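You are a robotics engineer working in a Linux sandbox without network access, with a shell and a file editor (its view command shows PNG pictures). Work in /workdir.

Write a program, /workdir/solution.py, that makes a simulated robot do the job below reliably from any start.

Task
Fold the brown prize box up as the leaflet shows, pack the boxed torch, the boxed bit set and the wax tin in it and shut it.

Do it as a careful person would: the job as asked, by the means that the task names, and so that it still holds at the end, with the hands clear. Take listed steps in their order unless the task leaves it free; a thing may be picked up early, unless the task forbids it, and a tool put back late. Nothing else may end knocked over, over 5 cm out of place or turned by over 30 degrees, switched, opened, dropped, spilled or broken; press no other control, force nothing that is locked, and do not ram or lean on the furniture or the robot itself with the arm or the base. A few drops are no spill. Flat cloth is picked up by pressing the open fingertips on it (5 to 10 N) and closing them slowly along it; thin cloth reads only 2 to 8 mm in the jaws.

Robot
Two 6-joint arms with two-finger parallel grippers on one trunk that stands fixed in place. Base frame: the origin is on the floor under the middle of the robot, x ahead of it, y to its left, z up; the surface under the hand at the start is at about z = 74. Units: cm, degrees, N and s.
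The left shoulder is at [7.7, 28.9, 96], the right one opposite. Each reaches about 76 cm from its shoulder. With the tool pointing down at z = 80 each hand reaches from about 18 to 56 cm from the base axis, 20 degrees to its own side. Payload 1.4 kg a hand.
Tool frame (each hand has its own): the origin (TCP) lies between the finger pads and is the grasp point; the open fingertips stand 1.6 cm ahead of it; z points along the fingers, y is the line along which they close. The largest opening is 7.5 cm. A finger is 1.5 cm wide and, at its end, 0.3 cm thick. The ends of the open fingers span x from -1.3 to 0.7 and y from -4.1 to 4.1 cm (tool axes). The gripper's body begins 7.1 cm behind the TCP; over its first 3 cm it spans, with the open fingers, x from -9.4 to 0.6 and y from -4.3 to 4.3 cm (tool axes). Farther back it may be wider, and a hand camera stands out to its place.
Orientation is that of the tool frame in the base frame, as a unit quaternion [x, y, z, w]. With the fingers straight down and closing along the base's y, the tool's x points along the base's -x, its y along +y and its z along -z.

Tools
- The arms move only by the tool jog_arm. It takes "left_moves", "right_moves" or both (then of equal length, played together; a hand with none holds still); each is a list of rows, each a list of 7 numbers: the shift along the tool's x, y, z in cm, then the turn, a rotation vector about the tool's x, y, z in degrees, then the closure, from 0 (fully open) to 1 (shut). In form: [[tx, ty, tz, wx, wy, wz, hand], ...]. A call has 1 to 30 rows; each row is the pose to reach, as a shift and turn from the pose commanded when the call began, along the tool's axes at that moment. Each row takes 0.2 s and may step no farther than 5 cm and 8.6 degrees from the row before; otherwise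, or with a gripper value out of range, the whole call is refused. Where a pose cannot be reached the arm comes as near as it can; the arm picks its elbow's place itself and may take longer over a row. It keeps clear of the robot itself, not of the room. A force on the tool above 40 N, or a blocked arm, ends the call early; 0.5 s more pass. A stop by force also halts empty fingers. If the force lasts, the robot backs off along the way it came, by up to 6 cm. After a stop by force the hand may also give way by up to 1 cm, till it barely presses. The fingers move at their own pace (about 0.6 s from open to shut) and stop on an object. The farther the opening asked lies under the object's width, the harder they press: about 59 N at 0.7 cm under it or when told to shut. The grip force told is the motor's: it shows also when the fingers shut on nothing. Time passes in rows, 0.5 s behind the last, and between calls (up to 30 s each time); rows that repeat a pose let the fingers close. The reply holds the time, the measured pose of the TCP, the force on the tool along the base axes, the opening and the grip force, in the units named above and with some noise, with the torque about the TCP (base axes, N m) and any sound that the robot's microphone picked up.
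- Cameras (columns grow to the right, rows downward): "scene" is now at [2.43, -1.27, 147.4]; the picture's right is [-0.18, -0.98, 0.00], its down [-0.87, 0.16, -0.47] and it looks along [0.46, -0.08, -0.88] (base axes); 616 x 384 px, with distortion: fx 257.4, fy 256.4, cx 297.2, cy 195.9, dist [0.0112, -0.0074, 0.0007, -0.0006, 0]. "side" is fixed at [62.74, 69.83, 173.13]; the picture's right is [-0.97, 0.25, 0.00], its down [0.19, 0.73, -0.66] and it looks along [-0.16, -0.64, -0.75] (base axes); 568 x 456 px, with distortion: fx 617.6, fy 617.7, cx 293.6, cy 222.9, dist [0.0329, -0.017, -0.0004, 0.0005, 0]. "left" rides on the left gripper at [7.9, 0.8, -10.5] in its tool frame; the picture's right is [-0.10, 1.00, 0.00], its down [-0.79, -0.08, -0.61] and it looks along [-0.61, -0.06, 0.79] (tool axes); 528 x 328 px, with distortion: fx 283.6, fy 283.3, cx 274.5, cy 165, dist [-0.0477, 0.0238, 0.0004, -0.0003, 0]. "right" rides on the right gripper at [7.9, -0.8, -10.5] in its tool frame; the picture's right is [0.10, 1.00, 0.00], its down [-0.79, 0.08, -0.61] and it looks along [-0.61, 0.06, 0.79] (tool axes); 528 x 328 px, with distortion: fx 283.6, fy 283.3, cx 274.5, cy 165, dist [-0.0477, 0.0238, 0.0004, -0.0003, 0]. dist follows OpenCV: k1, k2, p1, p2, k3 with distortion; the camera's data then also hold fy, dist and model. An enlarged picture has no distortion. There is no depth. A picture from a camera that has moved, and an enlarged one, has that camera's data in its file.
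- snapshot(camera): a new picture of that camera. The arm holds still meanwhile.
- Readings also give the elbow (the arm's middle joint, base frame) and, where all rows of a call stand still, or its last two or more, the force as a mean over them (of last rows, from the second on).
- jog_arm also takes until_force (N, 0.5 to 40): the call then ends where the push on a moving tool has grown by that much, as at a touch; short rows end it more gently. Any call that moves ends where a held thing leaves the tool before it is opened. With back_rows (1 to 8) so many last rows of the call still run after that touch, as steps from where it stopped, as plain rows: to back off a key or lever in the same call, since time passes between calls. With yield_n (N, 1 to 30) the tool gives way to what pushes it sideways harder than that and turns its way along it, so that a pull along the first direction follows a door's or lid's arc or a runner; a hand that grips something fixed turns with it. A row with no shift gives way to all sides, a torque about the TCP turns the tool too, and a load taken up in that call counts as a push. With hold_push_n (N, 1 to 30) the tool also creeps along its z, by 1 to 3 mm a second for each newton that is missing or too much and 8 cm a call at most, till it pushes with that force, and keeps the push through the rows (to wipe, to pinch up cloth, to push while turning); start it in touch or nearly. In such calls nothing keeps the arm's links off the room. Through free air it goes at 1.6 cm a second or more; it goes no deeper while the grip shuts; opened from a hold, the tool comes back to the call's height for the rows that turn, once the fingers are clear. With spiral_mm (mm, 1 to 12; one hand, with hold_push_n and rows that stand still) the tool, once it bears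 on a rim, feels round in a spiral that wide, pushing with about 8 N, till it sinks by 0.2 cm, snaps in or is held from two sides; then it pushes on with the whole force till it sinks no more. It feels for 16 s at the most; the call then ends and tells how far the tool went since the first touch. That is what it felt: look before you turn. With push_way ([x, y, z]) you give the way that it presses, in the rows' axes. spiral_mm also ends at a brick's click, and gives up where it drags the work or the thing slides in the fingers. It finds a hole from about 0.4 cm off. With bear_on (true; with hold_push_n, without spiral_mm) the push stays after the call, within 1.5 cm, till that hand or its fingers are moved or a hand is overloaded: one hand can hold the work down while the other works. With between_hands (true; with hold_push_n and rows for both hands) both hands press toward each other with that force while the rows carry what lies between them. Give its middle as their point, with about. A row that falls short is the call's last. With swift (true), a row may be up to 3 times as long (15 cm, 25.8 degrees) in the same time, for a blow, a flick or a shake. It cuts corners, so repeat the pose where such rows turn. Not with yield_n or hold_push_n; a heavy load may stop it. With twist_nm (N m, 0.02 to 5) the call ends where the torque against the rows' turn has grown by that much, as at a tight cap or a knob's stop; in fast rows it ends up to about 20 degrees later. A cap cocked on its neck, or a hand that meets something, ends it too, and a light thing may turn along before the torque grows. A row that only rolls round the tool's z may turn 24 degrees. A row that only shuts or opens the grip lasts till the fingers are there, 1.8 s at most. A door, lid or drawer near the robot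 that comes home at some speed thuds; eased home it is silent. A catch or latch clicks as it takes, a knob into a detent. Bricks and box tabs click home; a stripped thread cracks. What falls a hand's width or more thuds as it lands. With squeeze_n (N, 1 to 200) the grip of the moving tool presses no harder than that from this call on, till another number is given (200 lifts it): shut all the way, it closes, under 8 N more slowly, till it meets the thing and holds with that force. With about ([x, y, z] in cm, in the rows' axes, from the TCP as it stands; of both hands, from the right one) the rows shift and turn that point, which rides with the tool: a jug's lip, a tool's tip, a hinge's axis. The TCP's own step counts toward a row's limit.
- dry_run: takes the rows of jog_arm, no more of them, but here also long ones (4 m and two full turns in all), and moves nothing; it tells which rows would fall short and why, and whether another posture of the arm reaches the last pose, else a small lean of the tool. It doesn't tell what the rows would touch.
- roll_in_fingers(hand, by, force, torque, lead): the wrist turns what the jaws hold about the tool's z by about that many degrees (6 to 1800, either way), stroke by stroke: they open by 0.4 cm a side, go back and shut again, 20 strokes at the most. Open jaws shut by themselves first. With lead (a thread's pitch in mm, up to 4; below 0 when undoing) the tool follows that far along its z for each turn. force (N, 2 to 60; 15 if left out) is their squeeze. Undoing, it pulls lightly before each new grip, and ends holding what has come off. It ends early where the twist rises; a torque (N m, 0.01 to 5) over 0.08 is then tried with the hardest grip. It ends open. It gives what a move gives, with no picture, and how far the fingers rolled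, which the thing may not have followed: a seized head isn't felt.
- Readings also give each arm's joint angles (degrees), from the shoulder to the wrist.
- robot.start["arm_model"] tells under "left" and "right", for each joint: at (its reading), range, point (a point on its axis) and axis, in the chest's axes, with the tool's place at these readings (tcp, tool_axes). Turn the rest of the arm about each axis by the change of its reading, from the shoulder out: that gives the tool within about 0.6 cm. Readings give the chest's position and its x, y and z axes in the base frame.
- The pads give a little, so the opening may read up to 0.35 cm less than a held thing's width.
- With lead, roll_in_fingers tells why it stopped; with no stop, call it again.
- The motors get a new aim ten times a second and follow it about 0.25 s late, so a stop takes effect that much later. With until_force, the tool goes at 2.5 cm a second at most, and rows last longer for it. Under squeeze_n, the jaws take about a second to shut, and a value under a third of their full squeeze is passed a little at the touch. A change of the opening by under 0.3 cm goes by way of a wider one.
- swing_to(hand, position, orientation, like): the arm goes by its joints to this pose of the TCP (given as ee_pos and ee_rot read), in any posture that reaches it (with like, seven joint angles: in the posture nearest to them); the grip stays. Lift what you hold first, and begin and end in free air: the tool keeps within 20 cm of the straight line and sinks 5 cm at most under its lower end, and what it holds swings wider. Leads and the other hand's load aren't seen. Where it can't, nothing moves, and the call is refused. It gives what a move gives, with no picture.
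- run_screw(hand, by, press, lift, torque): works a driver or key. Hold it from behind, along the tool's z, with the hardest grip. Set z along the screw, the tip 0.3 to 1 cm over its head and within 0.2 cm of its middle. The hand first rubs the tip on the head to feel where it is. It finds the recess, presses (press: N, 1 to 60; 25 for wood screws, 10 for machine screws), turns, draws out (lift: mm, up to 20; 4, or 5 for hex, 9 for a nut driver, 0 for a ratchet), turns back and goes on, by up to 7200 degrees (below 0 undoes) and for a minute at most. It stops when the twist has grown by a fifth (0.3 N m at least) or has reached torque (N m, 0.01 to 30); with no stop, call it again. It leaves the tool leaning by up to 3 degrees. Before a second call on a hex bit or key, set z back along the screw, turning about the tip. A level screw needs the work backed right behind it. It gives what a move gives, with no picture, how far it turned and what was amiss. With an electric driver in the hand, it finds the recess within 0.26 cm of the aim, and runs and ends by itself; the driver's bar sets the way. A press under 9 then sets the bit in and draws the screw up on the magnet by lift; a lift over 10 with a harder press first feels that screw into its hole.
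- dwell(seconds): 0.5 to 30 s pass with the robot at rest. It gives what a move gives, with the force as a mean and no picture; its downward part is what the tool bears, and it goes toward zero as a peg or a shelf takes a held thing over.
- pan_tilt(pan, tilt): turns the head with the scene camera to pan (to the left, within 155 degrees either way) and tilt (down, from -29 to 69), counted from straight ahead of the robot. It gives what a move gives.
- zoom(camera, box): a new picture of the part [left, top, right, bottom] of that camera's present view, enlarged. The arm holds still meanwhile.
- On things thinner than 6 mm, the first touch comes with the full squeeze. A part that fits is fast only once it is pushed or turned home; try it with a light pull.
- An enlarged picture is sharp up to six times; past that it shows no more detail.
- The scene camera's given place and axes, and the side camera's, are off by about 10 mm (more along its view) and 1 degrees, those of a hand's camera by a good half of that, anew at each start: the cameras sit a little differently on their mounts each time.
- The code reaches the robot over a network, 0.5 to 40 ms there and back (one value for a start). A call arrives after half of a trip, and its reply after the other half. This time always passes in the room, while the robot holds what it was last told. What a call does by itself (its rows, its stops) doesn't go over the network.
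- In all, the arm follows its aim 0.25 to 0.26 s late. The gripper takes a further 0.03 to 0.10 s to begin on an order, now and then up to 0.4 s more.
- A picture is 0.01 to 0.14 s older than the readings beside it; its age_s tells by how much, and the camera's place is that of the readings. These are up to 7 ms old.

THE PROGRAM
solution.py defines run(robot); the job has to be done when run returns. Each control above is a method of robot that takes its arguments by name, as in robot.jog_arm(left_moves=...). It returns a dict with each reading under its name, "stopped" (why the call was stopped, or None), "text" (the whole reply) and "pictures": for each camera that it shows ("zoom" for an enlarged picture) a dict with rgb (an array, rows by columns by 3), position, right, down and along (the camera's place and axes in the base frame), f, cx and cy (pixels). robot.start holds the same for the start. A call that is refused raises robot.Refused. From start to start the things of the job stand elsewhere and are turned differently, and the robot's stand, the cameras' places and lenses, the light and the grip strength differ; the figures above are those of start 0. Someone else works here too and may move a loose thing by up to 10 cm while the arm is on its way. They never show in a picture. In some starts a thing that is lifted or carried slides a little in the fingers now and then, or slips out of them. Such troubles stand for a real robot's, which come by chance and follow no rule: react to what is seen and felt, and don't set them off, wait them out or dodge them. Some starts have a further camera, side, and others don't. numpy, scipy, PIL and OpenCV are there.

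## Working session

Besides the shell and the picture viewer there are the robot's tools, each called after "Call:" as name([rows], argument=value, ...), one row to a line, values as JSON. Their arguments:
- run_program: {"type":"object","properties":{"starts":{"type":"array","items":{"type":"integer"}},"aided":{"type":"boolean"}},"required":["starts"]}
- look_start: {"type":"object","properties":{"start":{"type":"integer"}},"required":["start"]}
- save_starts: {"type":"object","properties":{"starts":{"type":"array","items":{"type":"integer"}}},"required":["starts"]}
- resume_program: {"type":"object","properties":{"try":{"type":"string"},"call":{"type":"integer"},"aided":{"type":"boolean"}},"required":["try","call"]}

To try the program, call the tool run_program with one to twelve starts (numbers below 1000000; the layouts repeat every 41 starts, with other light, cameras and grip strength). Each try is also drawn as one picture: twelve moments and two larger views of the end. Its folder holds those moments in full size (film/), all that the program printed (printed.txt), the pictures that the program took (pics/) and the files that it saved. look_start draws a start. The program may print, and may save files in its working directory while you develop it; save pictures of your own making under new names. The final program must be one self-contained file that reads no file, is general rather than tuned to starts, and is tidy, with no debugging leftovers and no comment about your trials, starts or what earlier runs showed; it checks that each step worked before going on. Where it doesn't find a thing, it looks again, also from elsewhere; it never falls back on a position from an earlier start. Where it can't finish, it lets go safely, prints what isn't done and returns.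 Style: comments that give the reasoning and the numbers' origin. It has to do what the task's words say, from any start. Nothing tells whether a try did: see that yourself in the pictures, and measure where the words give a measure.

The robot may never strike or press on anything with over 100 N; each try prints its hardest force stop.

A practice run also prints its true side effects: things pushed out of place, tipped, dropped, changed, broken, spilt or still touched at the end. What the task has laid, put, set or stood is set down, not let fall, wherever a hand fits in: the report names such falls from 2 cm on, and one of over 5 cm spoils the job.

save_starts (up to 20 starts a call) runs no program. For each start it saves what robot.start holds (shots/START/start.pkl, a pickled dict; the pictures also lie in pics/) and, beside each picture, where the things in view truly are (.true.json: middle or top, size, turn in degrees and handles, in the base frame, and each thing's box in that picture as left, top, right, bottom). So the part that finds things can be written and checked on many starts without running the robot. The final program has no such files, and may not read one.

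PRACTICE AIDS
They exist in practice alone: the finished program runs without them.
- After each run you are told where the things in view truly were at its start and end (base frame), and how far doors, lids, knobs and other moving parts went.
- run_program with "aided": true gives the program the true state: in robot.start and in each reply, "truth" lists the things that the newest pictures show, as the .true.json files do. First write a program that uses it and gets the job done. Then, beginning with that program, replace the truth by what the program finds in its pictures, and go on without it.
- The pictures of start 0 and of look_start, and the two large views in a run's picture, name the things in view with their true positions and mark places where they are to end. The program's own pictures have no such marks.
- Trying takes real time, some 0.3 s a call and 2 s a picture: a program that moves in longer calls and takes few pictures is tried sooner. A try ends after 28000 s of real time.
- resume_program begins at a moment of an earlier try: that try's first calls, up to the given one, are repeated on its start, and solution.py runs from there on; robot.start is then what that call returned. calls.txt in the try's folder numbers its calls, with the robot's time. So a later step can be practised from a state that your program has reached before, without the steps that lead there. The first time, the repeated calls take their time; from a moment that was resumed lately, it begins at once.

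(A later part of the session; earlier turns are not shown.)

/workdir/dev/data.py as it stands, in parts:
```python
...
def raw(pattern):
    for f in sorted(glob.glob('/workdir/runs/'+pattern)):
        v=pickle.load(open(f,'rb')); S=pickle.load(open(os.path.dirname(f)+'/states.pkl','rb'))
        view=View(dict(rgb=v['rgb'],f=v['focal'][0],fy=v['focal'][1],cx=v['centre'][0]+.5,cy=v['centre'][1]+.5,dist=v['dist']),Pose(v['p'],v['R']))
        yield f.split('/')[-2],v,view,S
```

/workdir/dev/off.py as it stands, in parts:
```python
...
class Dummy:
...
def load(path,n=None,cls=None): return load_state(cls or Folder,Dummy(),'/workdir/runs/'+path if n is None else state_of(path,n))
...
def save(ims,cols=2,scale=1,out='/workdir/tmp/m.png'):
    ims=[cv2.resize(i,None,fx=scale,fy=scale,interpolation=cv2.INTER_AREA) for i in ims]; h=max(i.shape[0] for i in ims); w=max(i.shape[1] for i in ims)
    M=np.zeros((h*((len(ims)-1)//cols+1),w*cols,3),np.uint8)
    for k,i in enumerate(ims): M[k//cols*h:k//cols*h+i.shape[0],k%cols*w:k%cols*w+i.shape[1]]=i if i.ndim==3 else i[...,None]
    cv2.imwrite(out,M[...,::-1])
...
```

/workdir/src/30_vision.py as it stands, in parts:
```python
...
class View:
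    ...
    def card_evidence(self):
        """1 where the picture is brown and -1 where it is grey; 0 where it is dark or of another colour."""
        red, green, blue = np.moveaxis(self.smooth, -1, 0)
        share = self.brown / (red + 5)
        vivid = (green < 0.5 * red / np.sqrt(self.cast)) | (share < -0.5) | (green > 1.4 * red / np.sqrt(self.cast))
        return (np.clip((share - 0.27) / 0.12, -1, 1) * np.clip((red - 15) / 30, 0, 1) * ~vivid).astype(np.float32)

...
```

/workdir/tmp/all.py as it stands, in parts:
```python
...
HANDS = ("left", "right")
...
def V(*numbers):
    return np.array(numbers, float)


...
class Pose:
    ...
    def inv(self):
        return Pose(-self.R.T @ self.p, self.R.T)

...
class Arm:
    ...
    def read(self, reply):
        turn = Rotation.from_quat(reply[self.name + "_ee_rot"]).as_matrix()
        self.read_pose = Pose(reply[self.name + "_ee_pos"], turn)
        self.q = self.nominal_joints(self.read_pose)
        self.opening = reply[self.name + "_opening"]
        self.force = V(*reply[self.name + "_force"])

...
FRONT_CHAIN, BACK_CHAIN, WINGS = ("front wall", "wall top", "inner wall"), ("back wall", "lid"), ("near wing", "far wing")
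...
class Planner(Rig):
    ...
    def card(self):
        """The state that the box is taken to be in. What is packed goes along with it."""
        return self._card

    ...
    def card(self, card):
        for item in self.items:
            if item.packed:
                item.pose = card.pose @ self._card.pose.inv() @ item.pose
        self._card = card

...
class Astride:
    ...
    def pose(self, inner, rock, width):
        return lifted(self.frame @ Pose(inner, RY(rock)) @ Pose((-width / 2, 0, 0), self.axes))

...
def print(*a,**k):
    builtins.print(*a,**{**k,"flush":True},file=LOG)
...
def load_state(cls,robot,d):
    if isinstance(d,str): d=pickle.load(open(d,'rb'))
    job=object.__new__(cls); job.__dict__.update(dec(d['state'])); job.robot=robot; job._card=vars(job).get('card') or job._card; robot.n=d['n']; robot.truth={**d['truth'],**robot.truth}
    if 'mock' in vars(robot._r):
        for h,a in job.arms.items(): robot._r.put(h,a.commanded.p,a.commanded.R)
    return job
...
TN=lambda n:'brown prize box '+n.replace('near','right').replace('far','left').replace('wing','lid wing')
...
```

```bash
cd /workdir; for s in 7 2; do echo "--- $s"; cut -c1-330 runs/070_start$s/log.txt | head -75; done
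```

```text
--- 7
cal left 177/0.9 115/1.8 124/1.0 143/0.7 103/0.8 143/0.4 152/0.8 139/0.8 182/0.8 114/0.6 68/1.4 128/0.4 [ 0.7  0.3  1.   2.9 -1.6  1.   2.4 -0.7 -0.2]
fit0 
   => [37 65s] (44.6,-8.0,3.1)  T (44.6,-8.0,3.1)  
cal right 140/0.8 87/0.7 100/22.9 155/0.9 87/0.3 129/0.5 101/0.8 56/0.7 64/1.0 62/0.4 100/0.9 70/1.0 [ 0.5 -0.2  0.9 -6.   0.2 -0.7 -0.6 -1.   0.5]
fit0 
   => [64 116s] (44.6,-8.0,3.1)  T (44.6,-8.0,3.2)  
room [64.03 12.1  74.  ] 3.128584549457159 [29.1  -8.03 74.  ] 0.12858454945715891 -47 25.06609812352871
<0.80 r[-9  0]z[-1  0]> #65 move to (42.5,-10.0,-4.0)  <1.00 l[-4  3]z[0 0] r[  0 -19]z[0 0]>  fit0 
   => [74 134s] (42.9,-9.6,0.1)  T (42.9,-9.6,0.0)  
#74 lift near side  <0.79 r[-9  0]z[-1  0]>  | sq:0/6.9 9:18/6.5 | sq:4/6.6 14:32/6.1 | sq:13/6.8 14:42/6.0 fit0 
   => [100 183s] (42.6,-9.6,0.2) ns=18 T (42.6,-9.6,-0.1)  
#100 bend near side  <0.30 l[-10   2]z[-2  5]>  0.21:71e0.2,0.2 0.17:133e0.2,-0.0 fit0 
   => [111 209s] (43.8,-10.8,0.7) ns=77 T (43.8,-10.8,0.5)  
<0.71 r[ 9 -2]z[1 0]> #112 move to (39.5,-10.0,-4.0)  <1.00 l[-4  3]z[0 0] r[  0 -19]z[0 0]>  fit17 fit17 
   => [124 227s] (40.1,-9.9,-1.9)  T (40.2,-9.9,-1.8)  
#124 lift far side  <0.60 r[ 9 -2]z[1 0]>  | sq:-0/5.1 9:0/3.2 | sq:0/6.4 14:26/5.8 | sq:9/6.1 14:32/5.4 fit67 fit67 
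   => [153 277s] (38.9,-9.9,-1.0) ns=0 fs=9 T (39.1,-9.8,-1.1) ns=76 fs=12 
<0.74 r[-9  2]z[-1  0]> #154 move to (42.5,-10.0,-4.0)  <0.95 l[-4  3]z[0 0] r[  4 -15]z[0 0]>  fit0 
   => [163 292s] (42.6,-10.1,-2.6) ns=70 nfe=3 nbe=6 fs=6 T (42.5,-10.1,-2.4) ns=76 nfe=-0 nbe=0 fs=12 
#163 lift near side  <0.76 r[-8  0]z[-1  0]>  | sq:76/4.4 
--- 2
cal left 119/0.5 128/0.4 174/0.4 184/0.4 140/0.4 148/0.7 112/0.6 93/0.5 117/0.3 145/0.2 78/0.3 107/0.5 [ 0.7  0.7  1.1 -0.9 -1.9 -2.4 -0.7  0.6 -0.2]
fit0 
   => [37 64s] (36.1,-6.5,3.3)  T (36.1,-6.5,3.3)  
cal right 139/0.3 96/0.5 119/0.2 154/0.5 93/0.3 100/0.4 117/0.4 55/0.3 79/0.2 115/0.4 [ 0.5  0.4  1.2 -1.9 -0.9  0.1 -0.8  0.7 -0.1]
fit0 
   => [64 117s] (36.1,-6.5,3.3)  T (36.1,-6.5,3.3)  
room [52.02 10.32 74.  ] -0.6936714884238373 [18.2 -6.6 74. ] 0.3063285115761627 -47 28.2204377649632
<0.82 r[-9  0]z[-1  0]> #65 move to (35.0,-10.0,0.0)  <1.00 l[-5  3]z[0 0] r[  0 -19]z[0 0]> gain3.6 TROUBLE Moved the box has been moved
[69]  l[-4.6  2.9  6. ]e[-0.1 -0.1  0.1]o0.0F[0 0 0] r[ -0.1 -18.9   5.8]e[-0.1  0.1 -0.2]o0.0F[0 1 0] (36.6,-7.3,3.1) 
fit0 
   => [76 132s] (36.1,-6.5,3.3)  T (36.1,-6.6,3.2)  
#76 lift near side  <0.81 r[-9  0]z[-1  0]> | sq:0/6.7 9:2/3.8 | sq:2/6.7 14:30/6.5 | sq:12/6.9 14:41/6.3 fit0 
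   => [101 182s] (35.8,-6.5,3.6) ns=18 T (35.9,-6.5,3.4)  
<0.29 r[-10   2]z[-1 -5]> #102 move to (35.0,-10.0,0.0)  <1.00 l[-5  3]z[0 0] r[  0 -19]z[0 0]> gain4.0 TROUBLE Moved the box has been moved
[106]  l[-4.8  3.   6.1]e[-0.3  0.   0.1]o0.0F[1 0 0] r[ -0.1 -18.7   5.9]e[-0.1  0.3 -0.1]o0.0F[1 0 0] (36.4,-7.2,3.1) 
fit0 
   => [113 199s] (35.8,-6.5,3.6)  T (35.9,-6.5,3.4)  
#113 bend near side  <0.39 l[-10  -2]z[-2  5]> 0.37:72e-0.3,-0.1 0.29:137e0.3,0.2 fit0 
   => [123 230s] (36.0,-6.6,3.9) ns=79 T (36.0,-6.6,3.7)  
<0.76 r[9 0]z[1 0]> #124 move to (35.0,-10.0,0.0)  <1.00 l[-4  3]z[0 0] r[  0 -19]z[0 0]> gain3.6 TROUBLE Moved the box has been moved
[128]  l[-4.4  2.9  5.7]e[ 0.1 -0.1 -0.2]o0.0F[ 0  0 -1] r[ -0.  -18.8   5.8]e[-0.   0.2 -0.2]o0.0F[0 0 1] (36.6,-7.3,3.5) 
fit0 
   => [135 246s] (36.0,-6.6,3.9)  T (36.0,-6.6,3.8)  
#135 lift far side  <0.75 r[9 0]z[1 0]> | sq:1/6.1 9:3/4.2 | sq:3/6.5 14:30/6.2 | sq:14/5.7 14:39/5.1 fit0 
   => [162 298s] (35.5,-6.7,4.6) fs=10 T (35.4,-6.7,4.6) fs=17 
<0.75 r[9 0]z[1 0]> #163 move to (35.0,-10.0,0.0)  <0.97 l[0 3]z[0 0] r[  0 -19]z[0 0]> gain0.4 fit0 
   => [172 313s] (35.1,-9.9,1.3)  T (35.1,-9.9,1.4) fs=17 
#172 lift far side  <0.74 r[9 0]z[1 0]>  | sq:17/6.4 14:45/5.5 fit0 
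   => [189 339s] (33.0,-10.2,3.8) fs=14 T (33.0,-10.1,3.8) fs=19 
#189 bend far side  <0.63 r[10  2]z[2 0]>  0.21:78e0.4,-0.4 0.2:141e0.4,-0.1 fit0 
   => [200 365s] (32.8,-10.3,3.9) fs=82 T (32.8,-10.3,4.0)  
<0.72 l[-11  11]z[-4  4] r[ 4 -4]z[0 0]> #201 move to (36.5,-10.0,-4.0)  <1.00 l[-4  3]z[0 0] r[  0 -19]z[0 0]> gain1.1   >>[205] stopped in row 6 (right hand): the force on the tool passed its limit at 40 N (the readings are from after the stop); the commanded pose is now the me
fit0 
   => [213 384s] (35.3,-9.8,2.1)  T (35.3,-9.8,2.0)  
#213 bend near front ear  <0.64 l[-11  11]z[-2  3] r[-4 -4]z[ 2 -5]> gain0.6 held:15e-4.2,-2.5 [220]  l[-8.  10.3  1.7]e[-2.5  4.2 -0.6]o0.0F[ 2 -5 -2] (35.5,-10.5,3.3) fw=-3 iw=2 ns=106 nfe=15
fit0 
   => [225 410s] (35.3,-9.8,1.7) nfe=6 T (35.3,-9.8,1.7) nfe=2 
#225 bend near front ear  <0.58 l[-11  11]z[-2  3] r[ 5 -4]z[-3 -5]> gain2.7 held:19e-4.4,-2.7 [232]  l[-8.4 10.2  1.7]e[-2.7  4.4 -0.5]o0.0F[ 3 -6 -3] (35.9,-10.4,1.6) ns=97 nfe=19
fit0 
   => [237 435s] (35.4,-9.6,1.8) nfe=9 T (35.4,-9.6,1.8) nfe=5 
#237 bend near front ear  <0.66 l[-10  11]z[-3  5] r[ 4 -4]z[0 0]>  held:144e-0.2,-0.3 [244]  l[-6.3  5.6  1.9]e[-0.3  0.2 -0.3]o0.0F[-1  0  1] (36.0,-10.3,1.6) ns=82 nfe=144
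fit0 
   => [249 458s] (35.3,-9.6,1.9) ns=76 nfe=82 nW=3 fs=80 T (35.4,-9.6,1.8) ns=73 nW=0 
#249 bend far front ear  <0.66 l[11 11]z[-1  3] r[-5 -4]z[-3 -2]>  held:9e-2.0,-2.3 [256]  l[8.1 8.  2.9]e[2.5 2.  0.7]o0.0F[-3 -3  0] (36.2,-10.1,1.6) ns=73 nW=0 fs=108 ffe=9
fit0 
   => [261 483s] (35.6,-9.4,1.9)  T (35.7,-9.4,1.8) ns=73 nW=0 
#261 bend far front ear  <0.58 l[11 11]z[-1  3] r[-5 -4]z[-1 -3]>  held:2e-0.7,-2.1 [268]  l[8.1 6.3 3. ]e[2.2 0.7 0.8]o0.0F[-2 -2 -2] (36.3,-10.0,1.5) ns=73 nW=0 fs=109
fit0 
   => [273 509s] (35.6,-9.2,2.1) ffe=2 T (35.7,-9.2,1.8) ns=73 nW=0 
#273 bend far front ear  <0.52 l[11 11]z[-1  6] r[ 0 -4]z[-3 -1]>  held:136e-0.1,-0.4 [280]  l[6.6 5.3 2.3]e[0.4 0.1 0.1]o0.0F[ 0 -1 -2] (36.5,-9.8,1.8) ns=73 nW=0 fs=75 ffe=136
fit0 
   => [285 534s] (35.9,-9.1,1.9) fs=77 ffe=77 T (35.9,-9.0,1.9) ns=73 nW=0 fs=74 
#285 crease inner wall  <0.79 l[ 0 16]z[-3  4] r[ -3 -14]z[-3 -1]>  |:1,1e0.2,0.1 :-0,0,1e4.3,2.7 :-0,0,1e3.5,1.1 :-0,0,1e2.4,0.4 :-0,0,1e1.3,-0.1 :-0,0,1e1.7,0.4 :-0,0,1e1.0,-0.2 :-0,0,1e1.8,-0.6 :-0,0,1e-1.7,-0.8 :-0,0,1e-0.3,-1.1 [306]  l[-0.5 11.3  3.2]e[-0.5  0.3 -1.2]o0.0F[0 0 0] (36.7,-9.6,1.8) ns=73 nW=0 fs=74
fit0 
   => [311 577s] (36.2,-8.9,1.9) ns=73 T (36.1,-8.9,2.1) nW=0 fs=74 
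#311 crease inner wall  <0.74 l[ 0 16]z[-3  4] r[ -3 -14]z[0 0]>  |:1,0e3.6,2.6 |:1,0e0.2,0.2 :-1,0,0e4.0,2.0 :-1,0,0e3.5,1.3 :-1,0,0e2.4,0.4 :-1,0,0e1.3,-0.1 :-1,0,0e1.7,0.4 :-1,0,0e1.2,0.0 :-1,0,0e1.7,-0.6 :-1,0,0e-1.7,-0.9 :-1,0,0e-0.3,-1.0 [333]  l[-0.5 11.3  3.3]e[-0.5  0.3 -1.1]o0.0F[ 0 -1  2] (36.7,-9.6,1.8) nW=0 fs=74
fit0 
   => [338 624s] (36.2,-8.9,1.8)  T (36.2,-8.9,2.0) nW=0 fs=74 
#338 crease inner wall  <0.75 l[-2 16]z[-3  4] r[  0 -14]z[-2 -2]>  |:1,0e4.1,2.7 |:1,0e0.2,-0.1 :0,1,1e4.9,2.8 :0,1,1e3.6,1.1 :0,1,1e2.4,0.1 :0,1,1e1.3,-0.2 :0,1,1e1.9,0.2 :0,1,1e1.1,-0.4 :0,1,1e1.7,-0.9 :0,1,1e-1.5,-1.2 :0,1,1e-0.3,-1.4 [362]  l[-2.4 11.3  3. ]e[-0.4  0.3 -1.4]o0.0F[0 0 0] (36.7,-9.5,1.7) nW=0 fs=74
fit0 
   => [367 672s] (36.2,-8.8,1.8)  T (36.2,-8.9,2.0) nW=0 fs=74 
#367 crease inner wall  <0.63 l[ 0 16]z[-3  4] r[ -3 -14]z[-3 -1]> gain0.9   >>[375] stopped in row 6 (left hand): the force on the tool passed its limit at 40 N (the readings are from after the stop); the commanded pose is now the mea
|:1,1e0.3,0.1 :16,13,11e1.0,0.5 :25,13,12e0.7,-0.0 :36,12,11e0.2,-0.2 :53,11,10e-0.6,-0.2 :70,8,7e0.1,0.1 :74,5,5e0.6,0.0 :91,6,5e0.5,-0.1 :60,14,37e0.0,-0.2 :30,12,75e0.3,-0.1 [389]  l[ 0.5 10.7  4.3]e[ 0.5 -0.3 -0.1]o0.2F[-1  1 -3] (36.7,-9.5,1.7) fw=30 wt=10 iw=77 nW=0 fs=74
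fit0 
   => [396 718s] (36.2,-8.8,1.8) fw=48 iw=43 T (36.2,-8.8,1.9) nW=0 fs=74 
#396 roll front wall  <0.12 l[-4  7]z[-3  0] r[7 7]z[ 3 -5]> <0.85 l[-4 13]z[0 6] r[-4 -4]z[-2 -6]> gain1.0 :92,5,57,96e-0.1,0.0 0:92,7,75,96,74e-0.3,-0.2 5:92,10,88,96,77/3.7 8:91,13,108,91,80/3.4 8:89,20,112,89,82/3.0 7:89,26,114,89,83/2.6 7:89,33,116,89,84/2.2   >>[420] stopped in row 4 (left hand): the held thing left the to
  >>[429] stopped in row 8 (left hand): the held thing left the tool; the commanded pose is now the measured one
0.8:91,60,120e-0.2,-0.5 0.8:91,57,121e-0.2,-0.2 0.7:91,56,122e-0.1,-0.0 0.8:91,55,121e-0.0,0.1 0.6:91,56,122e-0.0,0.2 fit0 
   => [454 800s] (37.0,-8.7,6.6) fw=56 wt=15 iw=89 ns=80 nfe=89 fs=81 ffe=84 T (37.1,-8.7,6.4) fw=52 wt=33 iw=72 nfe=83 nW=0 ffe=80 
<0.01 l[-4  7]z[-3  0] r[7 7]z[ 1 -3]> <0.80 l[-4  9]z[0 6] r[-4 -4]z[-1 -6]> #456 move to (36.5,-10.0,-4.0)  <0.93 l[0 3]z[-3  1] r[  0 -19]z[0 0]> gain1.6   >>[460] stopped in row 7 (right hand): the force on the tool passed its limit at 40 N (the readings are from after the stop); the commanded pose is now the me
fit0 
   => [468 821s] (36.5,-10.0,2.1)  T (36.6,-10.0,1.9) fw=52 wt=33 iw=72 nfe=83 nW=0 ffe=80 
#468 roll front wall  TROUBLE NoRoom the hands have no room to work together
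[471]  (37.2,-10.5,3.0) fw=52 wt=33 iw=72 nfe=83 nW=0 ffe=80
fit0 
```

```bash
cd /workdir && sed -n '/for card, (_, width, inward, upward) in zip(later/,/^        spot = V(-3.2/p' src/70_fold.py; tail -n +76 runs/070_start2/log.txt | grep -v '^fit\|>>\[' | cut -c1-300 | head -30
```

```text
            for card, (_, width, inward, upward) in zip(later, sequel):
                end, slope = free_edge(card, first, last)
                stops.append(way.hooking(end + RY(slope) @ V(2.0, 0, 0), slope - 90, width, V(inward, 0, upward)))
            strokes.append(Stroke(hand, [*stops, up(stops[-1], 5)], [self.card] * 3 + cards + later + (cards + later)[-1:],
                                  cost / 2 + (25 + lean) / 80, way))
        return allowed(strokes, [first, last, PANELS[first].parent, PANELS[last].parent])

    def scoop_up(self, first, last, most, sequel=()):
        strokes = self.scoop_strokes(first, last, most, sequel)
        inward = self.card.crease[first].R[:, 0]
        # The pin stands in line with the thrust, or the box would turn, and not too far
        # from the crease, or the floor would tip up with the flap.
        spots = V(*product((0, 3.5), (-4.5, 0, 4.5), [CARD])) @ PANELS[first].flat.R.T
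        if PANELS[first].parent == "lid":
            spots = V(*product((-3, 0, 3), [-17.5 if first == "lid flap" else -13.5], [CARD]))
        elif first == "front wall":
            spots = V(*product((-3, 0, 3), (-5, -14), [CARD]))
        stroke, hold = self.begin_pinned(strokes, spots, V(0, 0, -20) - 0.5 * THRUST * inward)
        hand, stops = stroke.hand, stroke.stops
        self.go(hand, up(stops[1], 1))
        self.settle(hand, tolerance=0.2)
        for _ in range(4):
            self.go(hand, *stops[1:4], speed=3)
            self.go(hand, stops[4], speed=1.5)
            self.note('|', hand, first, last)
            if (self.arms[hand].tip.p - stops[4][0].p) @ inward < 1.3:
                break
            self.go(hand, up(stops[4], 0), up(stops[1], 1.5))       # the finger ran on: it has lost the edge
        else:
            raise Trouble("the finger did not catch the " + last)
        return hand, stops[5:], hold

    def scoop_stroke(self, name, most):
        hand, stops, hold = self.scoop_up(name, name, most)
        for place in stops[:-1]:
            self.go(hand, place, speed=3)
            self.note('', hand, name)
        self.wait(SET_TIME - 1)
        self.peek()
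        self.go(hand, up(stops[-2], 0), up(stops[-3], 1.5), stops[-1])
        self.unpin(hold)

    def crease_stroke(self):
        hand, stops, hold = self.scoop_up("front wall", "inner wall", 70, CREASING)
        for place in stops[:-3]:
            self.go(hand, place, speed=3)
            self.note('', hand, *FRONT_CHAIN)
            if place is stops[-6]:
                self.wait(SET_TIME - 2)
        self.wait(SET_TIME - 1)
        self.peek()
        self.go(hand, *stops[-3:], speed=5)
        self.unpin(hold)

    def ear_strokes(self, name, most):
        wall, angles = PANELS[name].parent, self.card.angles         # the push on the ear also rights its wall
        cards = [self.card.bent({name: angle, wall: np.interp(angle - angles[name], (0, 30), (angles[wall], max(angles[wall], 85)))})
                 for angle in np.linspace(angles[name], most, 9)]
        spot = V(-3.2, -0.3 * np.sign(self.card.frame[name].R[2, 1]), 0)
   => [473 821s] (36.6,-10.0,2.0) wt=25 ffe=89 T (36.6,-10.0,1.9) fw=52 wt=33 iw=72 nfe=83 nW=0 ffe=80 
<-0.02 l[0 7]z[-6  0] r[7 7]z[-1 -8]> <0.63 l[0 9]z[0 6] r[-4 -4]z[-2 -2]> #476 move to (36.5,-10.0,-8.0)  <0.95 l[4 3]z[0 0] r[  0 -19]z[0 0]>  fit0 
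   => [485 845s] (36.5,-10.4,-3.5)  T (36.6,-10.4,-3.5) fw=52 wt=33 iw=72 nfe=83 nW=0 ffe=80 
TROUBLE Trouble a move was stopped (stopped in row 3 (left hand): the arm was blocked (hand on something outside); the commanded pose is
[495]  l[0.7 2.8 5.9]e[ 0.1  0.1 -0. ]o3.6F[0 0 0] r[-4.8 -3.7  0.8]e[ 0.1 -0.1  0. ]o0.0F[0 0 0] (37.1,-11.2,-3.7) fw=53 wt=33 iw=72 nfe=86 nW=0 ffe=80
   => [504 873s] (36.3,-10.4,-3.3) fw=46 nfe=86 ffe=92 T (36.4,-10.4,-3.3) fw=42 wt=33 iw=72 nfe=83 nW=0 ffe=78 
#504 roll front wall  <-0.52 l[0 7]z[-6  0] r[7 7]z[ 1 -3]> <0.55 l[ 0 10]z[0 6] r[-4 -4]z[-3 -2]>  :78,38,77,128e1.9,3.8 9:78,38,77,127,93/3.5 9:78,39,77,126,93/3.4 9:78,39,77,126,93/3.2 9:78,39,76,125,93/2.6 9:78,39,76,124,93/1.8 9:78,40,76,124,93/1.1 0.8:77,46,71e1.9,2.1 0.8:76,48,69e1.8,2.1 0.7:
   => [581 969s] (36.4,-10.2,-3.6) fw=48 nfe=92 T (36.5,-10.2,-3.6) fw=44 wt=33 iw=72 nfe=81 nW=0 ffe=78 
#581 roll front wall  <-0.76 l[0 7]z[-6  0] r[7 7]z[ 1 -3]> <0.35 l[ 0 10]z[0 6] r[-4 -4]z[-1 -3]>  :88,39,71,127e2.1,3.8 9:87,40,72,124,93/3.5 9:87,40,72,123,93/3.3 9:87,41,72,122,93/3.3 9:88,41,72,122,93/2.7 9:89,41,72,121,93/1.8 9:90,40,72,120,93/1.0 0.8:86,52,62e2.4,1.9 0.8:86,56,58e2.2,1.9 0.7:
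   => [658 1067s] (36.6,-5.3,-7.3) fw=54 wt=44 T (36.6,-5.3,-7.2) fw=52 wt=40 iw=71 nfe=83 nW=0 ffe=80 
#658 roll front wall  <-0.76 l[-4  7]z[-5  0] r[7 7]z[ 0 -3]> <0.01 l[-4  9]z[-2  6] r[ 0 -4]z[ 0 -3]> gain0.6 :76,43,78,108e2.8,3.7 9:80,36,86,107,92/3.0 9:83,33,89,107,92/3.0 9:89,27,98,106,92/3.0 9:91,34,95,105,92/2.6 9:91,36,94,104,92/1.8 9:91,38,94,104,92/1.1 0.8:52,40,71e-0.1,-1.1 0.8:52,40,71
   => [727 1155s] (35.7,0.0,-10.3) fw=45 T (35.7,-0.0,-10.4) fw=42 wt=41 iw=72 nfe=82 nW=0 fs=81 ffe=78 
<-0.82 l[-4  7]z[-3  0] r[7 7]z[ 1 -3]> <-0.18 l[-4 10]z[0 6] r[-4 -4]z[ 1 -3]> #729 move to (36.5,-10.0,-4.0)  <0.86 l[0 3]z[-3  2] r[  0 -19]z[-3 -2]> gain0.9 fit0 
   => [738 1174s] (37.6,-7.6,-6.9)  T (37.6,-7.6,-6.8) fw=44 wt=40 iw=72 nfe=82 nW=0 fs=81 ffe=78 
TROUBLE Trouble a move was stopped (stopped in row 2 (left hand): the arm was blocked (hand on something outside); the commanded pose is
[758]  l[-0.   3.6  5.4]e[0.1 0.1 0. ]o3.1F[0 0 0] r[-5.1 -4.1  0.7]e[ 0.1 -0.1  0. ]o0.0F[0 0 0] (38.1,-8.4,-7.0) fw=56 wt=41 iw=69 nfe=89 nW=0 ffe=82
   => [767 1209s] (37.1,-7.4,-5.8) wt=48 T (37.1,-7.4,-5.8) wt=40 iw=72 nfe=78 nW=0 ffe=78 
```

```bash
cd /workdir && sed -n '/^class BoxMatch/,/^def search_item/p' src/35_track.py; sed -n '/def card_evidence/,/def card_edges/p' src/30_vision.py; sed -n '/^def broad_area/,/^$/p' src/3*.py; cat > tmp/v.py <<'EOF'
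exec(open('/workdir/dev/data.py').read())
ims=[]
for pat in ('070_start7/view_014[6-9].pkl','070_start2/view_010[4-6].pkl'):
    for d,v,view,S in raw(pat):
        e=view.card_evidence(); ims+=[view.rgb,((e+1)*127).astype(np.uint8)]; print(v['n']); break
save(ims,2,0.62)
EOF
python tmp/v.py
```

```text
class BoxMatch:
    """Tells how well a state of the box explains a picture: its silhouette should cover what is
    brown and nothing grey, and its raised edges should lie where corrugation shows."""

    def __init__(self, view, place):
        self.view, self.scale = view, view.scale(place)
        self.brown = view.card_evidence()
        light = np.log(view.smooth[..., 0] + 25)
        speckle = np.sqrt(np.maximum(cv2.cornerMinEigenVal(light, 5), 0))       # straight edges don't count
        grain = np.median(speckle[::4, ::4])
        self.flutes = np.clip((speckle - 2 * grain) / 0.12, 0, 1) * (cv2.blur(self.brown, (5, 5)) > 0)

    def misfit(self, card):
        """The area of bare table inside this state's silhouette, and of card just outside it."""
        mask = filled(self.brown.shape, silhouettes(self.view.project, card).values())
        wrong = np.where(mask, -self.brown, self.brown * cv2.dilate(mask, disc(3 * self.scale))) > 0.5
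        return broad_area(wrong, 0.7, self.scale)

    def score(self, card):
        """In square centimetres of picture explained."""
        bodies = silhouettes(self.view.project, card)
        mask, lines = filled(self.brown.shape, bodies.values()), np.zeros(self.brown.shape, np.uint8)
        for name, starts in FLUTED.items():
            middle = np.round(16 * bodies[name].reshape(2, -1, 2).mean(0)).astype(np.int32)
            cv2.polylines(lines, [middle[k:k + 2] for k in starts], False, 1, shift=4)
        return (np.vdot(self.brown, mask) / self.scale + 0.6 * np.vdot(self.flutes, lines)) / self.scale

    def best(self, guesses):
        """The state that fits best, sought from each of these guesses. It is likelier that a crease
        lies between the angles guessed for it than elsewhere; that matters for a flap whose
        silhouette is the same whether it leans to or from the camera."""
        names = list(PANELS)[1:]
        angles = V(*[[guess.angles[name] for name in names] for guess in guesses])
        low, high = angles.min(0), angles.max(0)
        loose = [name for name, span in zip(names, high - low) if span > 3]

        def score(card):
            folds = V(*[card.angles[name] for name in names])
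            return self.score(card) - np.minimum(0.2 * abs(folds - np.clip(folds, low, high)), 8).sum()

        def scan(card, name, angles):
            return max((card.bent({name: angle}) for angle in [card.angles[name], *angles]), key=score)

        def polish(card, free, spread, rounds):
            def state(x):
                return Card(on_table(*x[:3]), {**card.angles, **dict(zip(free, abs(x[3:])))})
            start = V(*card.pose.p[:2], card.pose.yaw, *[card.angles[name] for name in free])
            return state(evolve(lambda x: score(state(x)), start, spread * V(1, 1, 3, *[12] * len(free)), rounds))

        def rough(card):
            card = polish(card, loose, 1.0, 7)
            for name in loose:
                card = scan(card, name, range(0, 101, 6))
            return polish(card, loose, 0.4, 6)

        card = polish(max(map(rough, guesses), key=score), loose, 0.25, 10 + len(loose))
        for name in names:
            card = scan(card, name, [*range(0, 101, 10), *abs(card.angles[name] + V(-6, -3, 3, 6))])
        return polish(card, (), 0.06, 4)


MAP_CELL = 0.5
MAP_X, MAP_Y = np.arange(-5, 95, MAP_CELL), np.arange(-90, 70, MAP_CELL)


def search_box(view, card, turns):
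    """How well the box, folded as it is, matches anywhere on the table (1 at best), and its rough
    pose there: its silhouette, with a margin of bare table, is slid and turned over a map of what is brown."""
    def onto_map(points):
        rays = points - view.pose.p
        return (points + rays * (TABLE - points[:, 2:]) / rays[:, 2:] - card.pose.p)[:, :2] / MAP_CELL + half

    uv = view.project(np.stack([*np.meshgrid(MAP_X, MAP_Y), np.full((len(MAP_Y), len(MAP_X)), TABLE)], -1))
    evidence, half, best = sample(view.card_evidence(), uv) * view.holds(uv, 0), 70, (-1, None)
    for turn in turns:
        turned = Card(card.pose @ Pose(R=RZ(turn)), card.angles)
        shape = filled((2 * half + 1,) * 2, silhouettes(onto_map, turned).values())
        margin = cv2.dilate(shape, disc(9)) - shape
        match = cv2.filter2D(evidence, -1, 0.6 * shape / shape.sum() - 0.4 * margin / margin.sum())
        _, score, _, (column, row) = cv2.minMaxLoc(match)
        if score > best[0]:
            best = score, on_table(MAP_X[column], MAP_Y[row], turned.pose.yaw)
    return best


def search_item(view, item, card, near):
    def card_evidence(self):
        """1 where the picture is brown and -1 where it is grey; 0 where it is dark or of another colour."""
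        red, green, blue = np.moveaxis(self.smooth, -1, 0)
        share = self.brown / (red + 5)
        vivid = (green < 0.5 * red / np.sqrt(self.cast)) | (share < -0.5) | (green > 1.4 * red / np.sqrt(self.cast))
        return (np.clip((share - 0.27) / 0.12, -1, 1) * np.clip((red - 15) / 30, 0, 1) * ~vivid).astype(np.float32)

    def project(self, points, pose=None):
        d = (pose or self.pose).inv() @ points
        x, y = np.moveaxis(d[..., :2] / np.maximum(d[..., 2:], 1e-3), -1, 0)
        k1, k2, p1, p2, k3 = self.dist
        r = np.minimum(x * x + y * y, 2.5)          # the lens formula folds back far outside the picture
        gain = 1 + r * (k1 + r * (k2 + r * k3))
        bent = np.stack([x * gain + 2 * p1 * x * y + p2 * (r + 2 * x * x),
                         y * gain + 2 * p2 * x * y + p1 * (r + 2 * y * y)], -1)
        return self.centre + self.focal * bent

    def ground(self, uv, height):
        """Where the rays through these pixels meet the level `height`."""
        flat = ((np.array(uv, float) - self.centre) / self.focal).reshape(-1, 1, 2)
        flat = cv2.undistortPoints(flat, np.eye(3), self.dist)[:, 0]
        rays = np.c_[flat, np.ones(len(flat))] @ self.pose.R.T
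        return self.pose.p + rays * (height - self.pose.p[2]) / rays[:, 2:]

    def scale(self, place):
        """Pixels per centimetre at a place."""
        return self.focal[0] / max((self.pose.inv() @ place)[2], 8)

    def holds(self, uv, border=4):
        return ((uv > border) & (uv < V(*self.rgb.shape[1::-1]) - 1 - border)).all(-1)

    def card_edges(self, points, normals, reach, pose=None):
def broad_area(mask, width, scale):
    """The area of those parts of a mask that are at least this wide (all in cm)."""
    return cv2.morphologyEx(mask.astype(np.uint8), cv2.MORPH_OPEN, disc(width * scale)).sum() / scale ** 2

149
105
```

View /workdir/tmp/m.png

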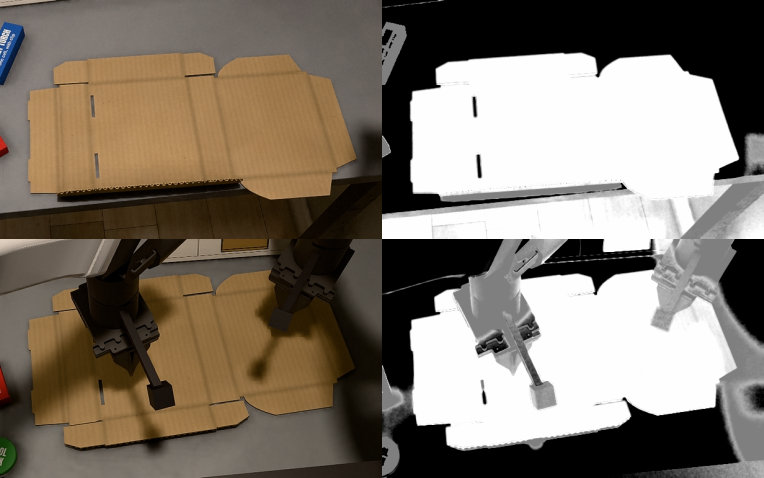

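```bash
cd /workdir && for f in $(grep -l "heard" runs/*/printed.txt runs/*/log.txt 2>/dev/null); do echo "== $f"; grep -B2 -A1 "heard.*click" $f | cut -c1-260 | head -5; done 2>/dev/null | tail -32; sed -n '1,66p' src/25_card.py
```

```text
== runs/059_start16/printed.txt
roll front wall <0.67 l[-6  7]z[-3  0] r[7 7]z[ 1 -3]> <0.83 l[-6 13]z[0 6] r[-4 -4]z[-2 -5]> :92,4,56,97e0.2,0.0 0:92,5,69,95,73e-0.0,0.1 4:92,8,84,97,76/3.6 6:90,13,110,90,80/3.4 5:89,22,112,89,82/2.9 3:89,29,116,89,84/2.3 2:90,37,118,90,85e0.4,-0.3   >>[291
0.55:90,51,121e-0.1,-0.6 0.8:90,54,120e-0.1,-0.6   >>[297] stopped in row 2 (left hand): the held thing left the tool; the commanded pose is now the measured one
1:90,70,107e-0.0,-0.7 (1.3, 1.33, 0.5):90,70,106e-0.3,-0.8 (1.7, 1.73, 0.0):90,70,106e-0.5,-0.8 (1.2, 1.23, 0.1):90,70,106e-0.4,-0.8 (0.8, 0.91, 6.9):90,73,107e-0.4,-0.8   >>[303] heard: click, click
(1.3, 1.31, 0.1):91,87,94e-0.4,-0.8 (0.9, 0.94, 6.5):91,88,93e-0.4,-0.8 (0.5, 0.9, 33.9):90,88,92e-0.4,-0.8 [306]  l[-6.8  7.7  1.5]e[-0.5  0.4 -0.8]o0.9F[0 0 1] (39.2,-11.5,-2.5) wt=88 iw=92 nfe=90 ffe=90
== runs/060_start16/printed.txt
[261 512s] (38.1,-12.1,-0.5) fw=44 iw=45 ns=73
roll front wall <0.67 l[-6  7]z[-3  0] r[7 7]z[ 1 -3]> <0.83 l[-6 13]z[0 6] r[-4 -4]z[-2 -5]> :91,3,60,92e0.1,-0.1 0:91,4,71,92,73e-0.1,0.1 3:92,8,85,95,76/3.6 7:91,14,106,91,80/3.4 8:89,20,111,89,82/2.8 9:89,24,114,89,83/2.4 9:90,34,118,90,85/1.8   >>[285] st
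pressed:90,42,122e0.2,0.2 0.8:90,69,111e0.0,0.2   >>[297] heard: click, click
[306 574s] (38.2,-12.1,-0.2) wt=86 iw=93


# ------------------------------------------------------------------ the box
# Box frame: origin on the table under the middle of the box's floor, y toward the front
# wall, x toward the side that lies farther from the robot. Sizes were measured on
# rectified pictures of the flat blank.

CARD = 0.3


class Panel:
    """A stiff piece of the blank. Its frame lies in the middle of its crease, with x toward
    the panel that it hangs on, y along the crease and z out of the box's inner face."""

    def __init__(self, parent, corners):
        """`corners` go round the flat panel, from one end of its crease to the other."""
        corners = np.c_[corners, np.full(len(corners), CARD / 2)]
        along = corners[-1] - corners[0]
        self.parent = parent
        self.flat = Pose(corners[0] + along / 2, RZ(atan2(along[1], along[0]) + 90))
        if (self.flat.inv() @ corners)[:, 0].mean() > 0:
            self.flat, corners = self.flat @ Pose(R=RZ(180)), corners[::-1]
        self.corners = self.flat.inv() @ corners
        self.low, self.high = self.corners.min(0), self.corners.max(0)
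        self.length = -np.interp(0, -self.corners[:, 1].round(3), self.corners[:, 0])


def whole(*half):
    return list(half) + [(-x, y) for x, y in half[::-1]]


PANELS = {
    "floor": Panel(None, whole((8.66, -7.66), (8.66, 7.67))),
    "front wall": Panel("floor", whole((8.8, 7.67), (8.8, 11.76))),
    "wall top": Panel("front wall", whole((8.46, 11.76), (8.4, 12.45))),
    "inner wall": Panel("wall top", whole((8.4, 12.45), (8.06, 16.21), (6.62, 16.21), (6.3, 16.51),
                                          (3.3, 16.51), (3.0, 16.21))),
    "back wall": Panel("floor", whole((8.66, -7.66), (8.66, -11.76))),
    "lid": Panel("back wall", whole((8.26, -11.76), (8.26, -26.12))),
    "lid flap": Panel("lid", whole((7.68, -26.12), (6.5, -29.28)))}
SIDES = {"near": -1, "far": 1}
for _side, _sign in SIDES.items():
    for _name, _parent, _corners in [
            ("side", "floor", [(8.66, 7.33), (12.7, 7.33), (12.7, -7.33), (8.66, -7.33)]),
            ("front ear", _side + " side", [(9.02, 7.33), (9.02, 12.52), (11.52, 12.52), (12.51, 10.52), (12.51, 7.33)]),
            ("back ear", _side + " side", [(9.02, -7.33), (9.02, -12.18), (11.5, -12.18), (12.51, -10.22),
                                           (12.51, -7.33)]),
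            ("wing", "lid", [(8.25, -12.38), (9.33, -12.82), (10.13, -13.62), (10.83, -14.73), (11.46, -16.05),
                             (11.46, -24.1), (8.25, -25.33)])]:
        PANELS[_side + " " + _name] = Panel(_parent, np.array(_corners) * (_sign, 1))
FRONT_CHAIN, BACK_CHAIN, WINGS = ("front wall", "wall top", "inner wall"), ("back wall", "lid"), ("near wing", "far wing")
ROLLED = dict.fromkeys([*FRONT_CHAIN, "near side", "far side", "near front ear", "far front ear"], 89.5)
SHUT = dict.fromkeys(list(PANELS)[1:], 90)


class Card:
    """Where the box lies and how far each crease is folded (0 is flat)."""

    def __init__(self, pose, angles=None):
        self.pose, self.angles = pose, {**dict.fromkeys(PANELS, 0.0), **(angles or {})}
        self.crease, self.frame = {}, {}        # a panel's frame before and after its own fold
        carried = {None: pose}
        for name, panel in PANELS.items():
            self.crease[name] = carried[panel.parent] @ panel.flat
            self.frame[name] = self.crease[name] @ Pose(R=RY(self.angles[name]))
            carried[name] = self.frame[name] @ panel.flat.inv()
```

```bash
cd /workdir && cat > tmp/tr.py <<'EOF'
exec(open('/workdir/dev/off.py').read())
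def tr(d,calls,hands=HANDS,names=FRONT_CHAIN):
    S=pickle.load(open(f'/workdir/runs/{d}/states.pkl','rb'))
    for n in calls:
        if n not in S: continue
        j=load_state(Job,Dummy(),S[n]); B=j.card.pose.inv(); T=S[n]['truth']
        out=[]
        for h in hands:
            a=j.arms[h]; t=B@a.tip
            out+=[h[0],(t@V(0,-a.opening/2,0)).round(1),(t@V(0,a.opening/2,0)).round(1) if a.opening>0.3 else '','o%.2f'%a.opening,'F',(B.R@a.felt).round().astype(int)]
        print(n,*out,*[round(T[TN(k)]['now']) for k in names] if T else '')
if __name__=='__main__': tr(sys.argv[1],eval(sys.argv[2]),*[eval(a) for a in sys.argv[3:]])
EOF
python tmp/tr.py 070_start2 "[418,419,420,421,422,423,424,425,426,427,428,429,430,431,433,434,436,437,443]" | sed 's/  */ /g'
```

```text
418 l [-3.7 5.6 2.2] [-3.7 8.1 1.9] o2.58 F [ -1 0 -21] r [-4.7 -3.8 0.3] o0.00 F [ 1 3 -19] 89 26 114
419 l [-3.7 5.9 2. ] [-3.7 8.1 2. ] o2.17 F [ 0 0 -17] r [-4.7 -3.8 0.3] o0.00 F [ 1 3 -19] 89 33 116
420 l [-3.5 6.7 2. ] [-3.5 8.2 2. ] o1.50 F [-1 0 -5] r [-4.6 -3.3 0.8] o0.00 F [ 0 3 -22] 90 46 120
421 l [-3.6 7. 1.9] [-3.6 8. 1.9] o0.96 F [-1 0 -3] r [-4.5 -3.9 0.2] o0.00 F [ 0 3 -20] 91 52 124
422 l [-3.8 6.8 1.8] [-3.8 8. 1.8] o1.22 F [-1 0 -3] r [-4.7 -4. 5.7] o0.00 F [ 0 -1 3] 91 49 122
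423 l [-3.8 6.9 1.8] [-3.9 8.1 1.8] o1.21 F [-1 0 -3] r [7.1 7.1 9.9] o0.00 F [0 0 2] 90 50 122
424 l [-3.9 6.9 1.8] [-3.9 8.1 1.8] o1.20 F [-1 0 -3] r [7. 7. 5.1] o0.00 F [0 1 2] 90 50 122
425 l [-3.9 6.9 1.8] [-3.9 8.1 1.8] o1.20 F [-1 0 -3] r [6.8 7.2 5.1] o0.00 F [1 0 5] 90 50 122
426 l [-3.9 6.9 1.8] [-3.9 8.1 1.8] o1.20 F [-1 0 -3] r [7.1 7. 5.3] o0.00 F [ 1 -1 6] 90 50 122
427 l [-3.9 6.9 1.8] [-3.9 8.1 1.8] o1.20 F [-1 0 -3] r [7.1 7. 5.4] o0.00 F [ 1 -1 7] 90 50 122
428 l [-3.9 6.9 1.8] [-3.9 8.1 1.8] o1.20 F [-1 0 -3] r [7.3 6.9 4.6] o0.00 F [1 0 4] 90 50 122
429 l [-3.7 6.9 1.9] [-3.7 8.1 1.9] o1.16 F [-1 0 -3] r [6.9 6.9 4.5] o0.00 F [ 1 0 -26] 90 62 112
430 l [-3.8 6.9 1.8] [-3.9 8.1 1.8] o1.16 F [-1 0 -3] r [6. 4.4 0.3] o0.00 F [ 1 0 -15] 90 60 114
431 l [-3.7 7.1 1.9] [-3.7 7.9 1.9] o0.85 F [-1 0 5] r [6. 4.4 0.3] o0.00 F [ 1 0 -15] 91 60 120
433 l [-3.7 6.7 2.1] [-3.7 8. 2.1] o1.31 F [-1 0 4] r [6. 4.4 0.3] o0.00 F [ 1 0 -15] 90 54 116
434 l [-3.7 7. 2.1] [-3.7 7.9 2.1] o0.91 F [-1 0 4] r [6. 4.4 0.3] o0.00 F [ 1 0 -15] 91 57 121
436 l [-3.7 6.3 2.3] [-3.7 8. 2.3] o1.65 F [-1 0 3] r [6. 4.4 0.3] o0.00 F [ 1 0 -15] 89 50 113
437 l [-3.7 7. 2.3] [-3.7 7.8 2.3] o0.86 F [-1 0 2] r [6. 4.4 0.3] o0.00 F [ 1 0 -15] 91 56 122
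443 l [-3.6 6.5 2.5] [-3.6 7.8 2.5] o1.38 F [0 0 0] r [6. 4.7 0.3] o0.00 F [ 1 -1 -14] 90 51 115
```

```bash
cd /workdir && python tmp/tr.py 070_start2 "[291,292,293,294,295,318,319,320,321,322,323,324,345,346,347,348,349,350,351,352,374,375,376,377,378,379]" "['left']" | sed 's/  */ /g' | awk '{print}' | grep -v "0 0 0\] 0 0" | cut -c1-100
```

```text
291 l [-0.2 14.5 1.9] [-0.2 17.2 0.7] o3.00 F [ 0 -1 -1] 0 0 1
292 l [-0.1 14.3 2.3] [-0.1 17.1 1. ] o3.00 F [0 0 1] 0 0 1
293 l [ 0.1 13.2 1.7] [ 0.1 16. 0.4] o3.08 F [ 0 -13 -6] 0 0 1
294 l [ 0.2 13.2 3. ] [ 0.2 16. 1.7] o3.07 F [ 0 -9 1] 1 0 1
295 l [0.8 8.6 7.2] [ 1. 11.3 5.8] o3.00 F [ 0 -1 1] 0 0 1
318 l [0.4 9.8 5.7] [ 0.6 12.4 4. ] o3.02 F [ 0 -2 1] 1 0 0
319 l [ 0.1 14.4 3.2] [ 0.1 17.1 1.8] o3.02 F [0 0 0] 1 0 0
320 l [-0.1 13.1 1.7] [-0.1 15.9 0.4] o3.10 F [ 0 -12 -5] 0 0 0
321 l [-0.1 13.1 3.2] [-0. 15.9 1.8] o3.09 F [ 0 -8 1] 1 0 0
322 l [0.4 8.9 6.5] [ 0.6 11.6 5.1] o3.02 F [-1 0 5] -1 0 0
323 l [0.3 8.3 7. ] [ 0.4 11.1 6. ] o3.02 F [ 0 -1 -3] -1 0 0
324 l [0. 7.9 7. ] [ 0. 10.9 6.5] o3.02 F [0 0 0] -1 0 0
345 l [-2.1 14.3 2. ] [-2.1 17.1 0.7] o3.04 F [0 2 4] 0 0 0
346 l [-1.9 13.1 1.7] [-1.9 15.9 0.4] o3.12 F [ 1 -12 -6] 0 0 0
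347 l [-1.1 9.4 5.8] [-0.9 11.9 4.2] o3.04 F [0 0 2] 1 0 0
348 l [-2. 14.3 2.9] [-2. 17.1 1.5] o3.04 F [0 0 1] 1 0 0
349 l [-2. 13.1 1.8] [-2. 15.9 0.4] o3.11 F [ 1 -12 -6] 0 0 0
350 l [-2. 13.1 2.8] [-2. 15.9 1.5] o3.11 F [-1 -7 2] 1 0 0
351 l [-0.9 8. 7.3] [-0.7 10.6 5.8] o3.04 F [-1 1 2] 0 1 1
352 l [-1.6 8.2 6.8] [-1.5 11. 5.8] o3.04 F [ 0 0 -2] 0 1 1
374 l [ 0.2 14.4 2.3] [ 0.2 17.1 1. ] o3.02 F [0 1 1] 0 1 1
375 l [ 0.4 13.4 1.6] [ 0.3 16.2 0.4] o3.02 F [ 1 -13 -6] 0 1 1
376 l [ 0.4 13.1 1.7] [ 0.4 15.9 0.4] o3.10 F [ 0 -12 -5] 0 1 1
377 l [ 0.4 13.1 3. ] [ 0.4 15.9 1.7] o3.09 F [-1 -8 1] 1 1 1
378 l [ 0.4 11.8 4.9] [ 0.4 14.7 3.7] o3.08 F [-1 -7 1] 16 13 11
379 l [ 0.3 11.1 5.5] [ 0.3 14. 4.8] o3.07 F [-1 -5 -1] 25 13 12
```

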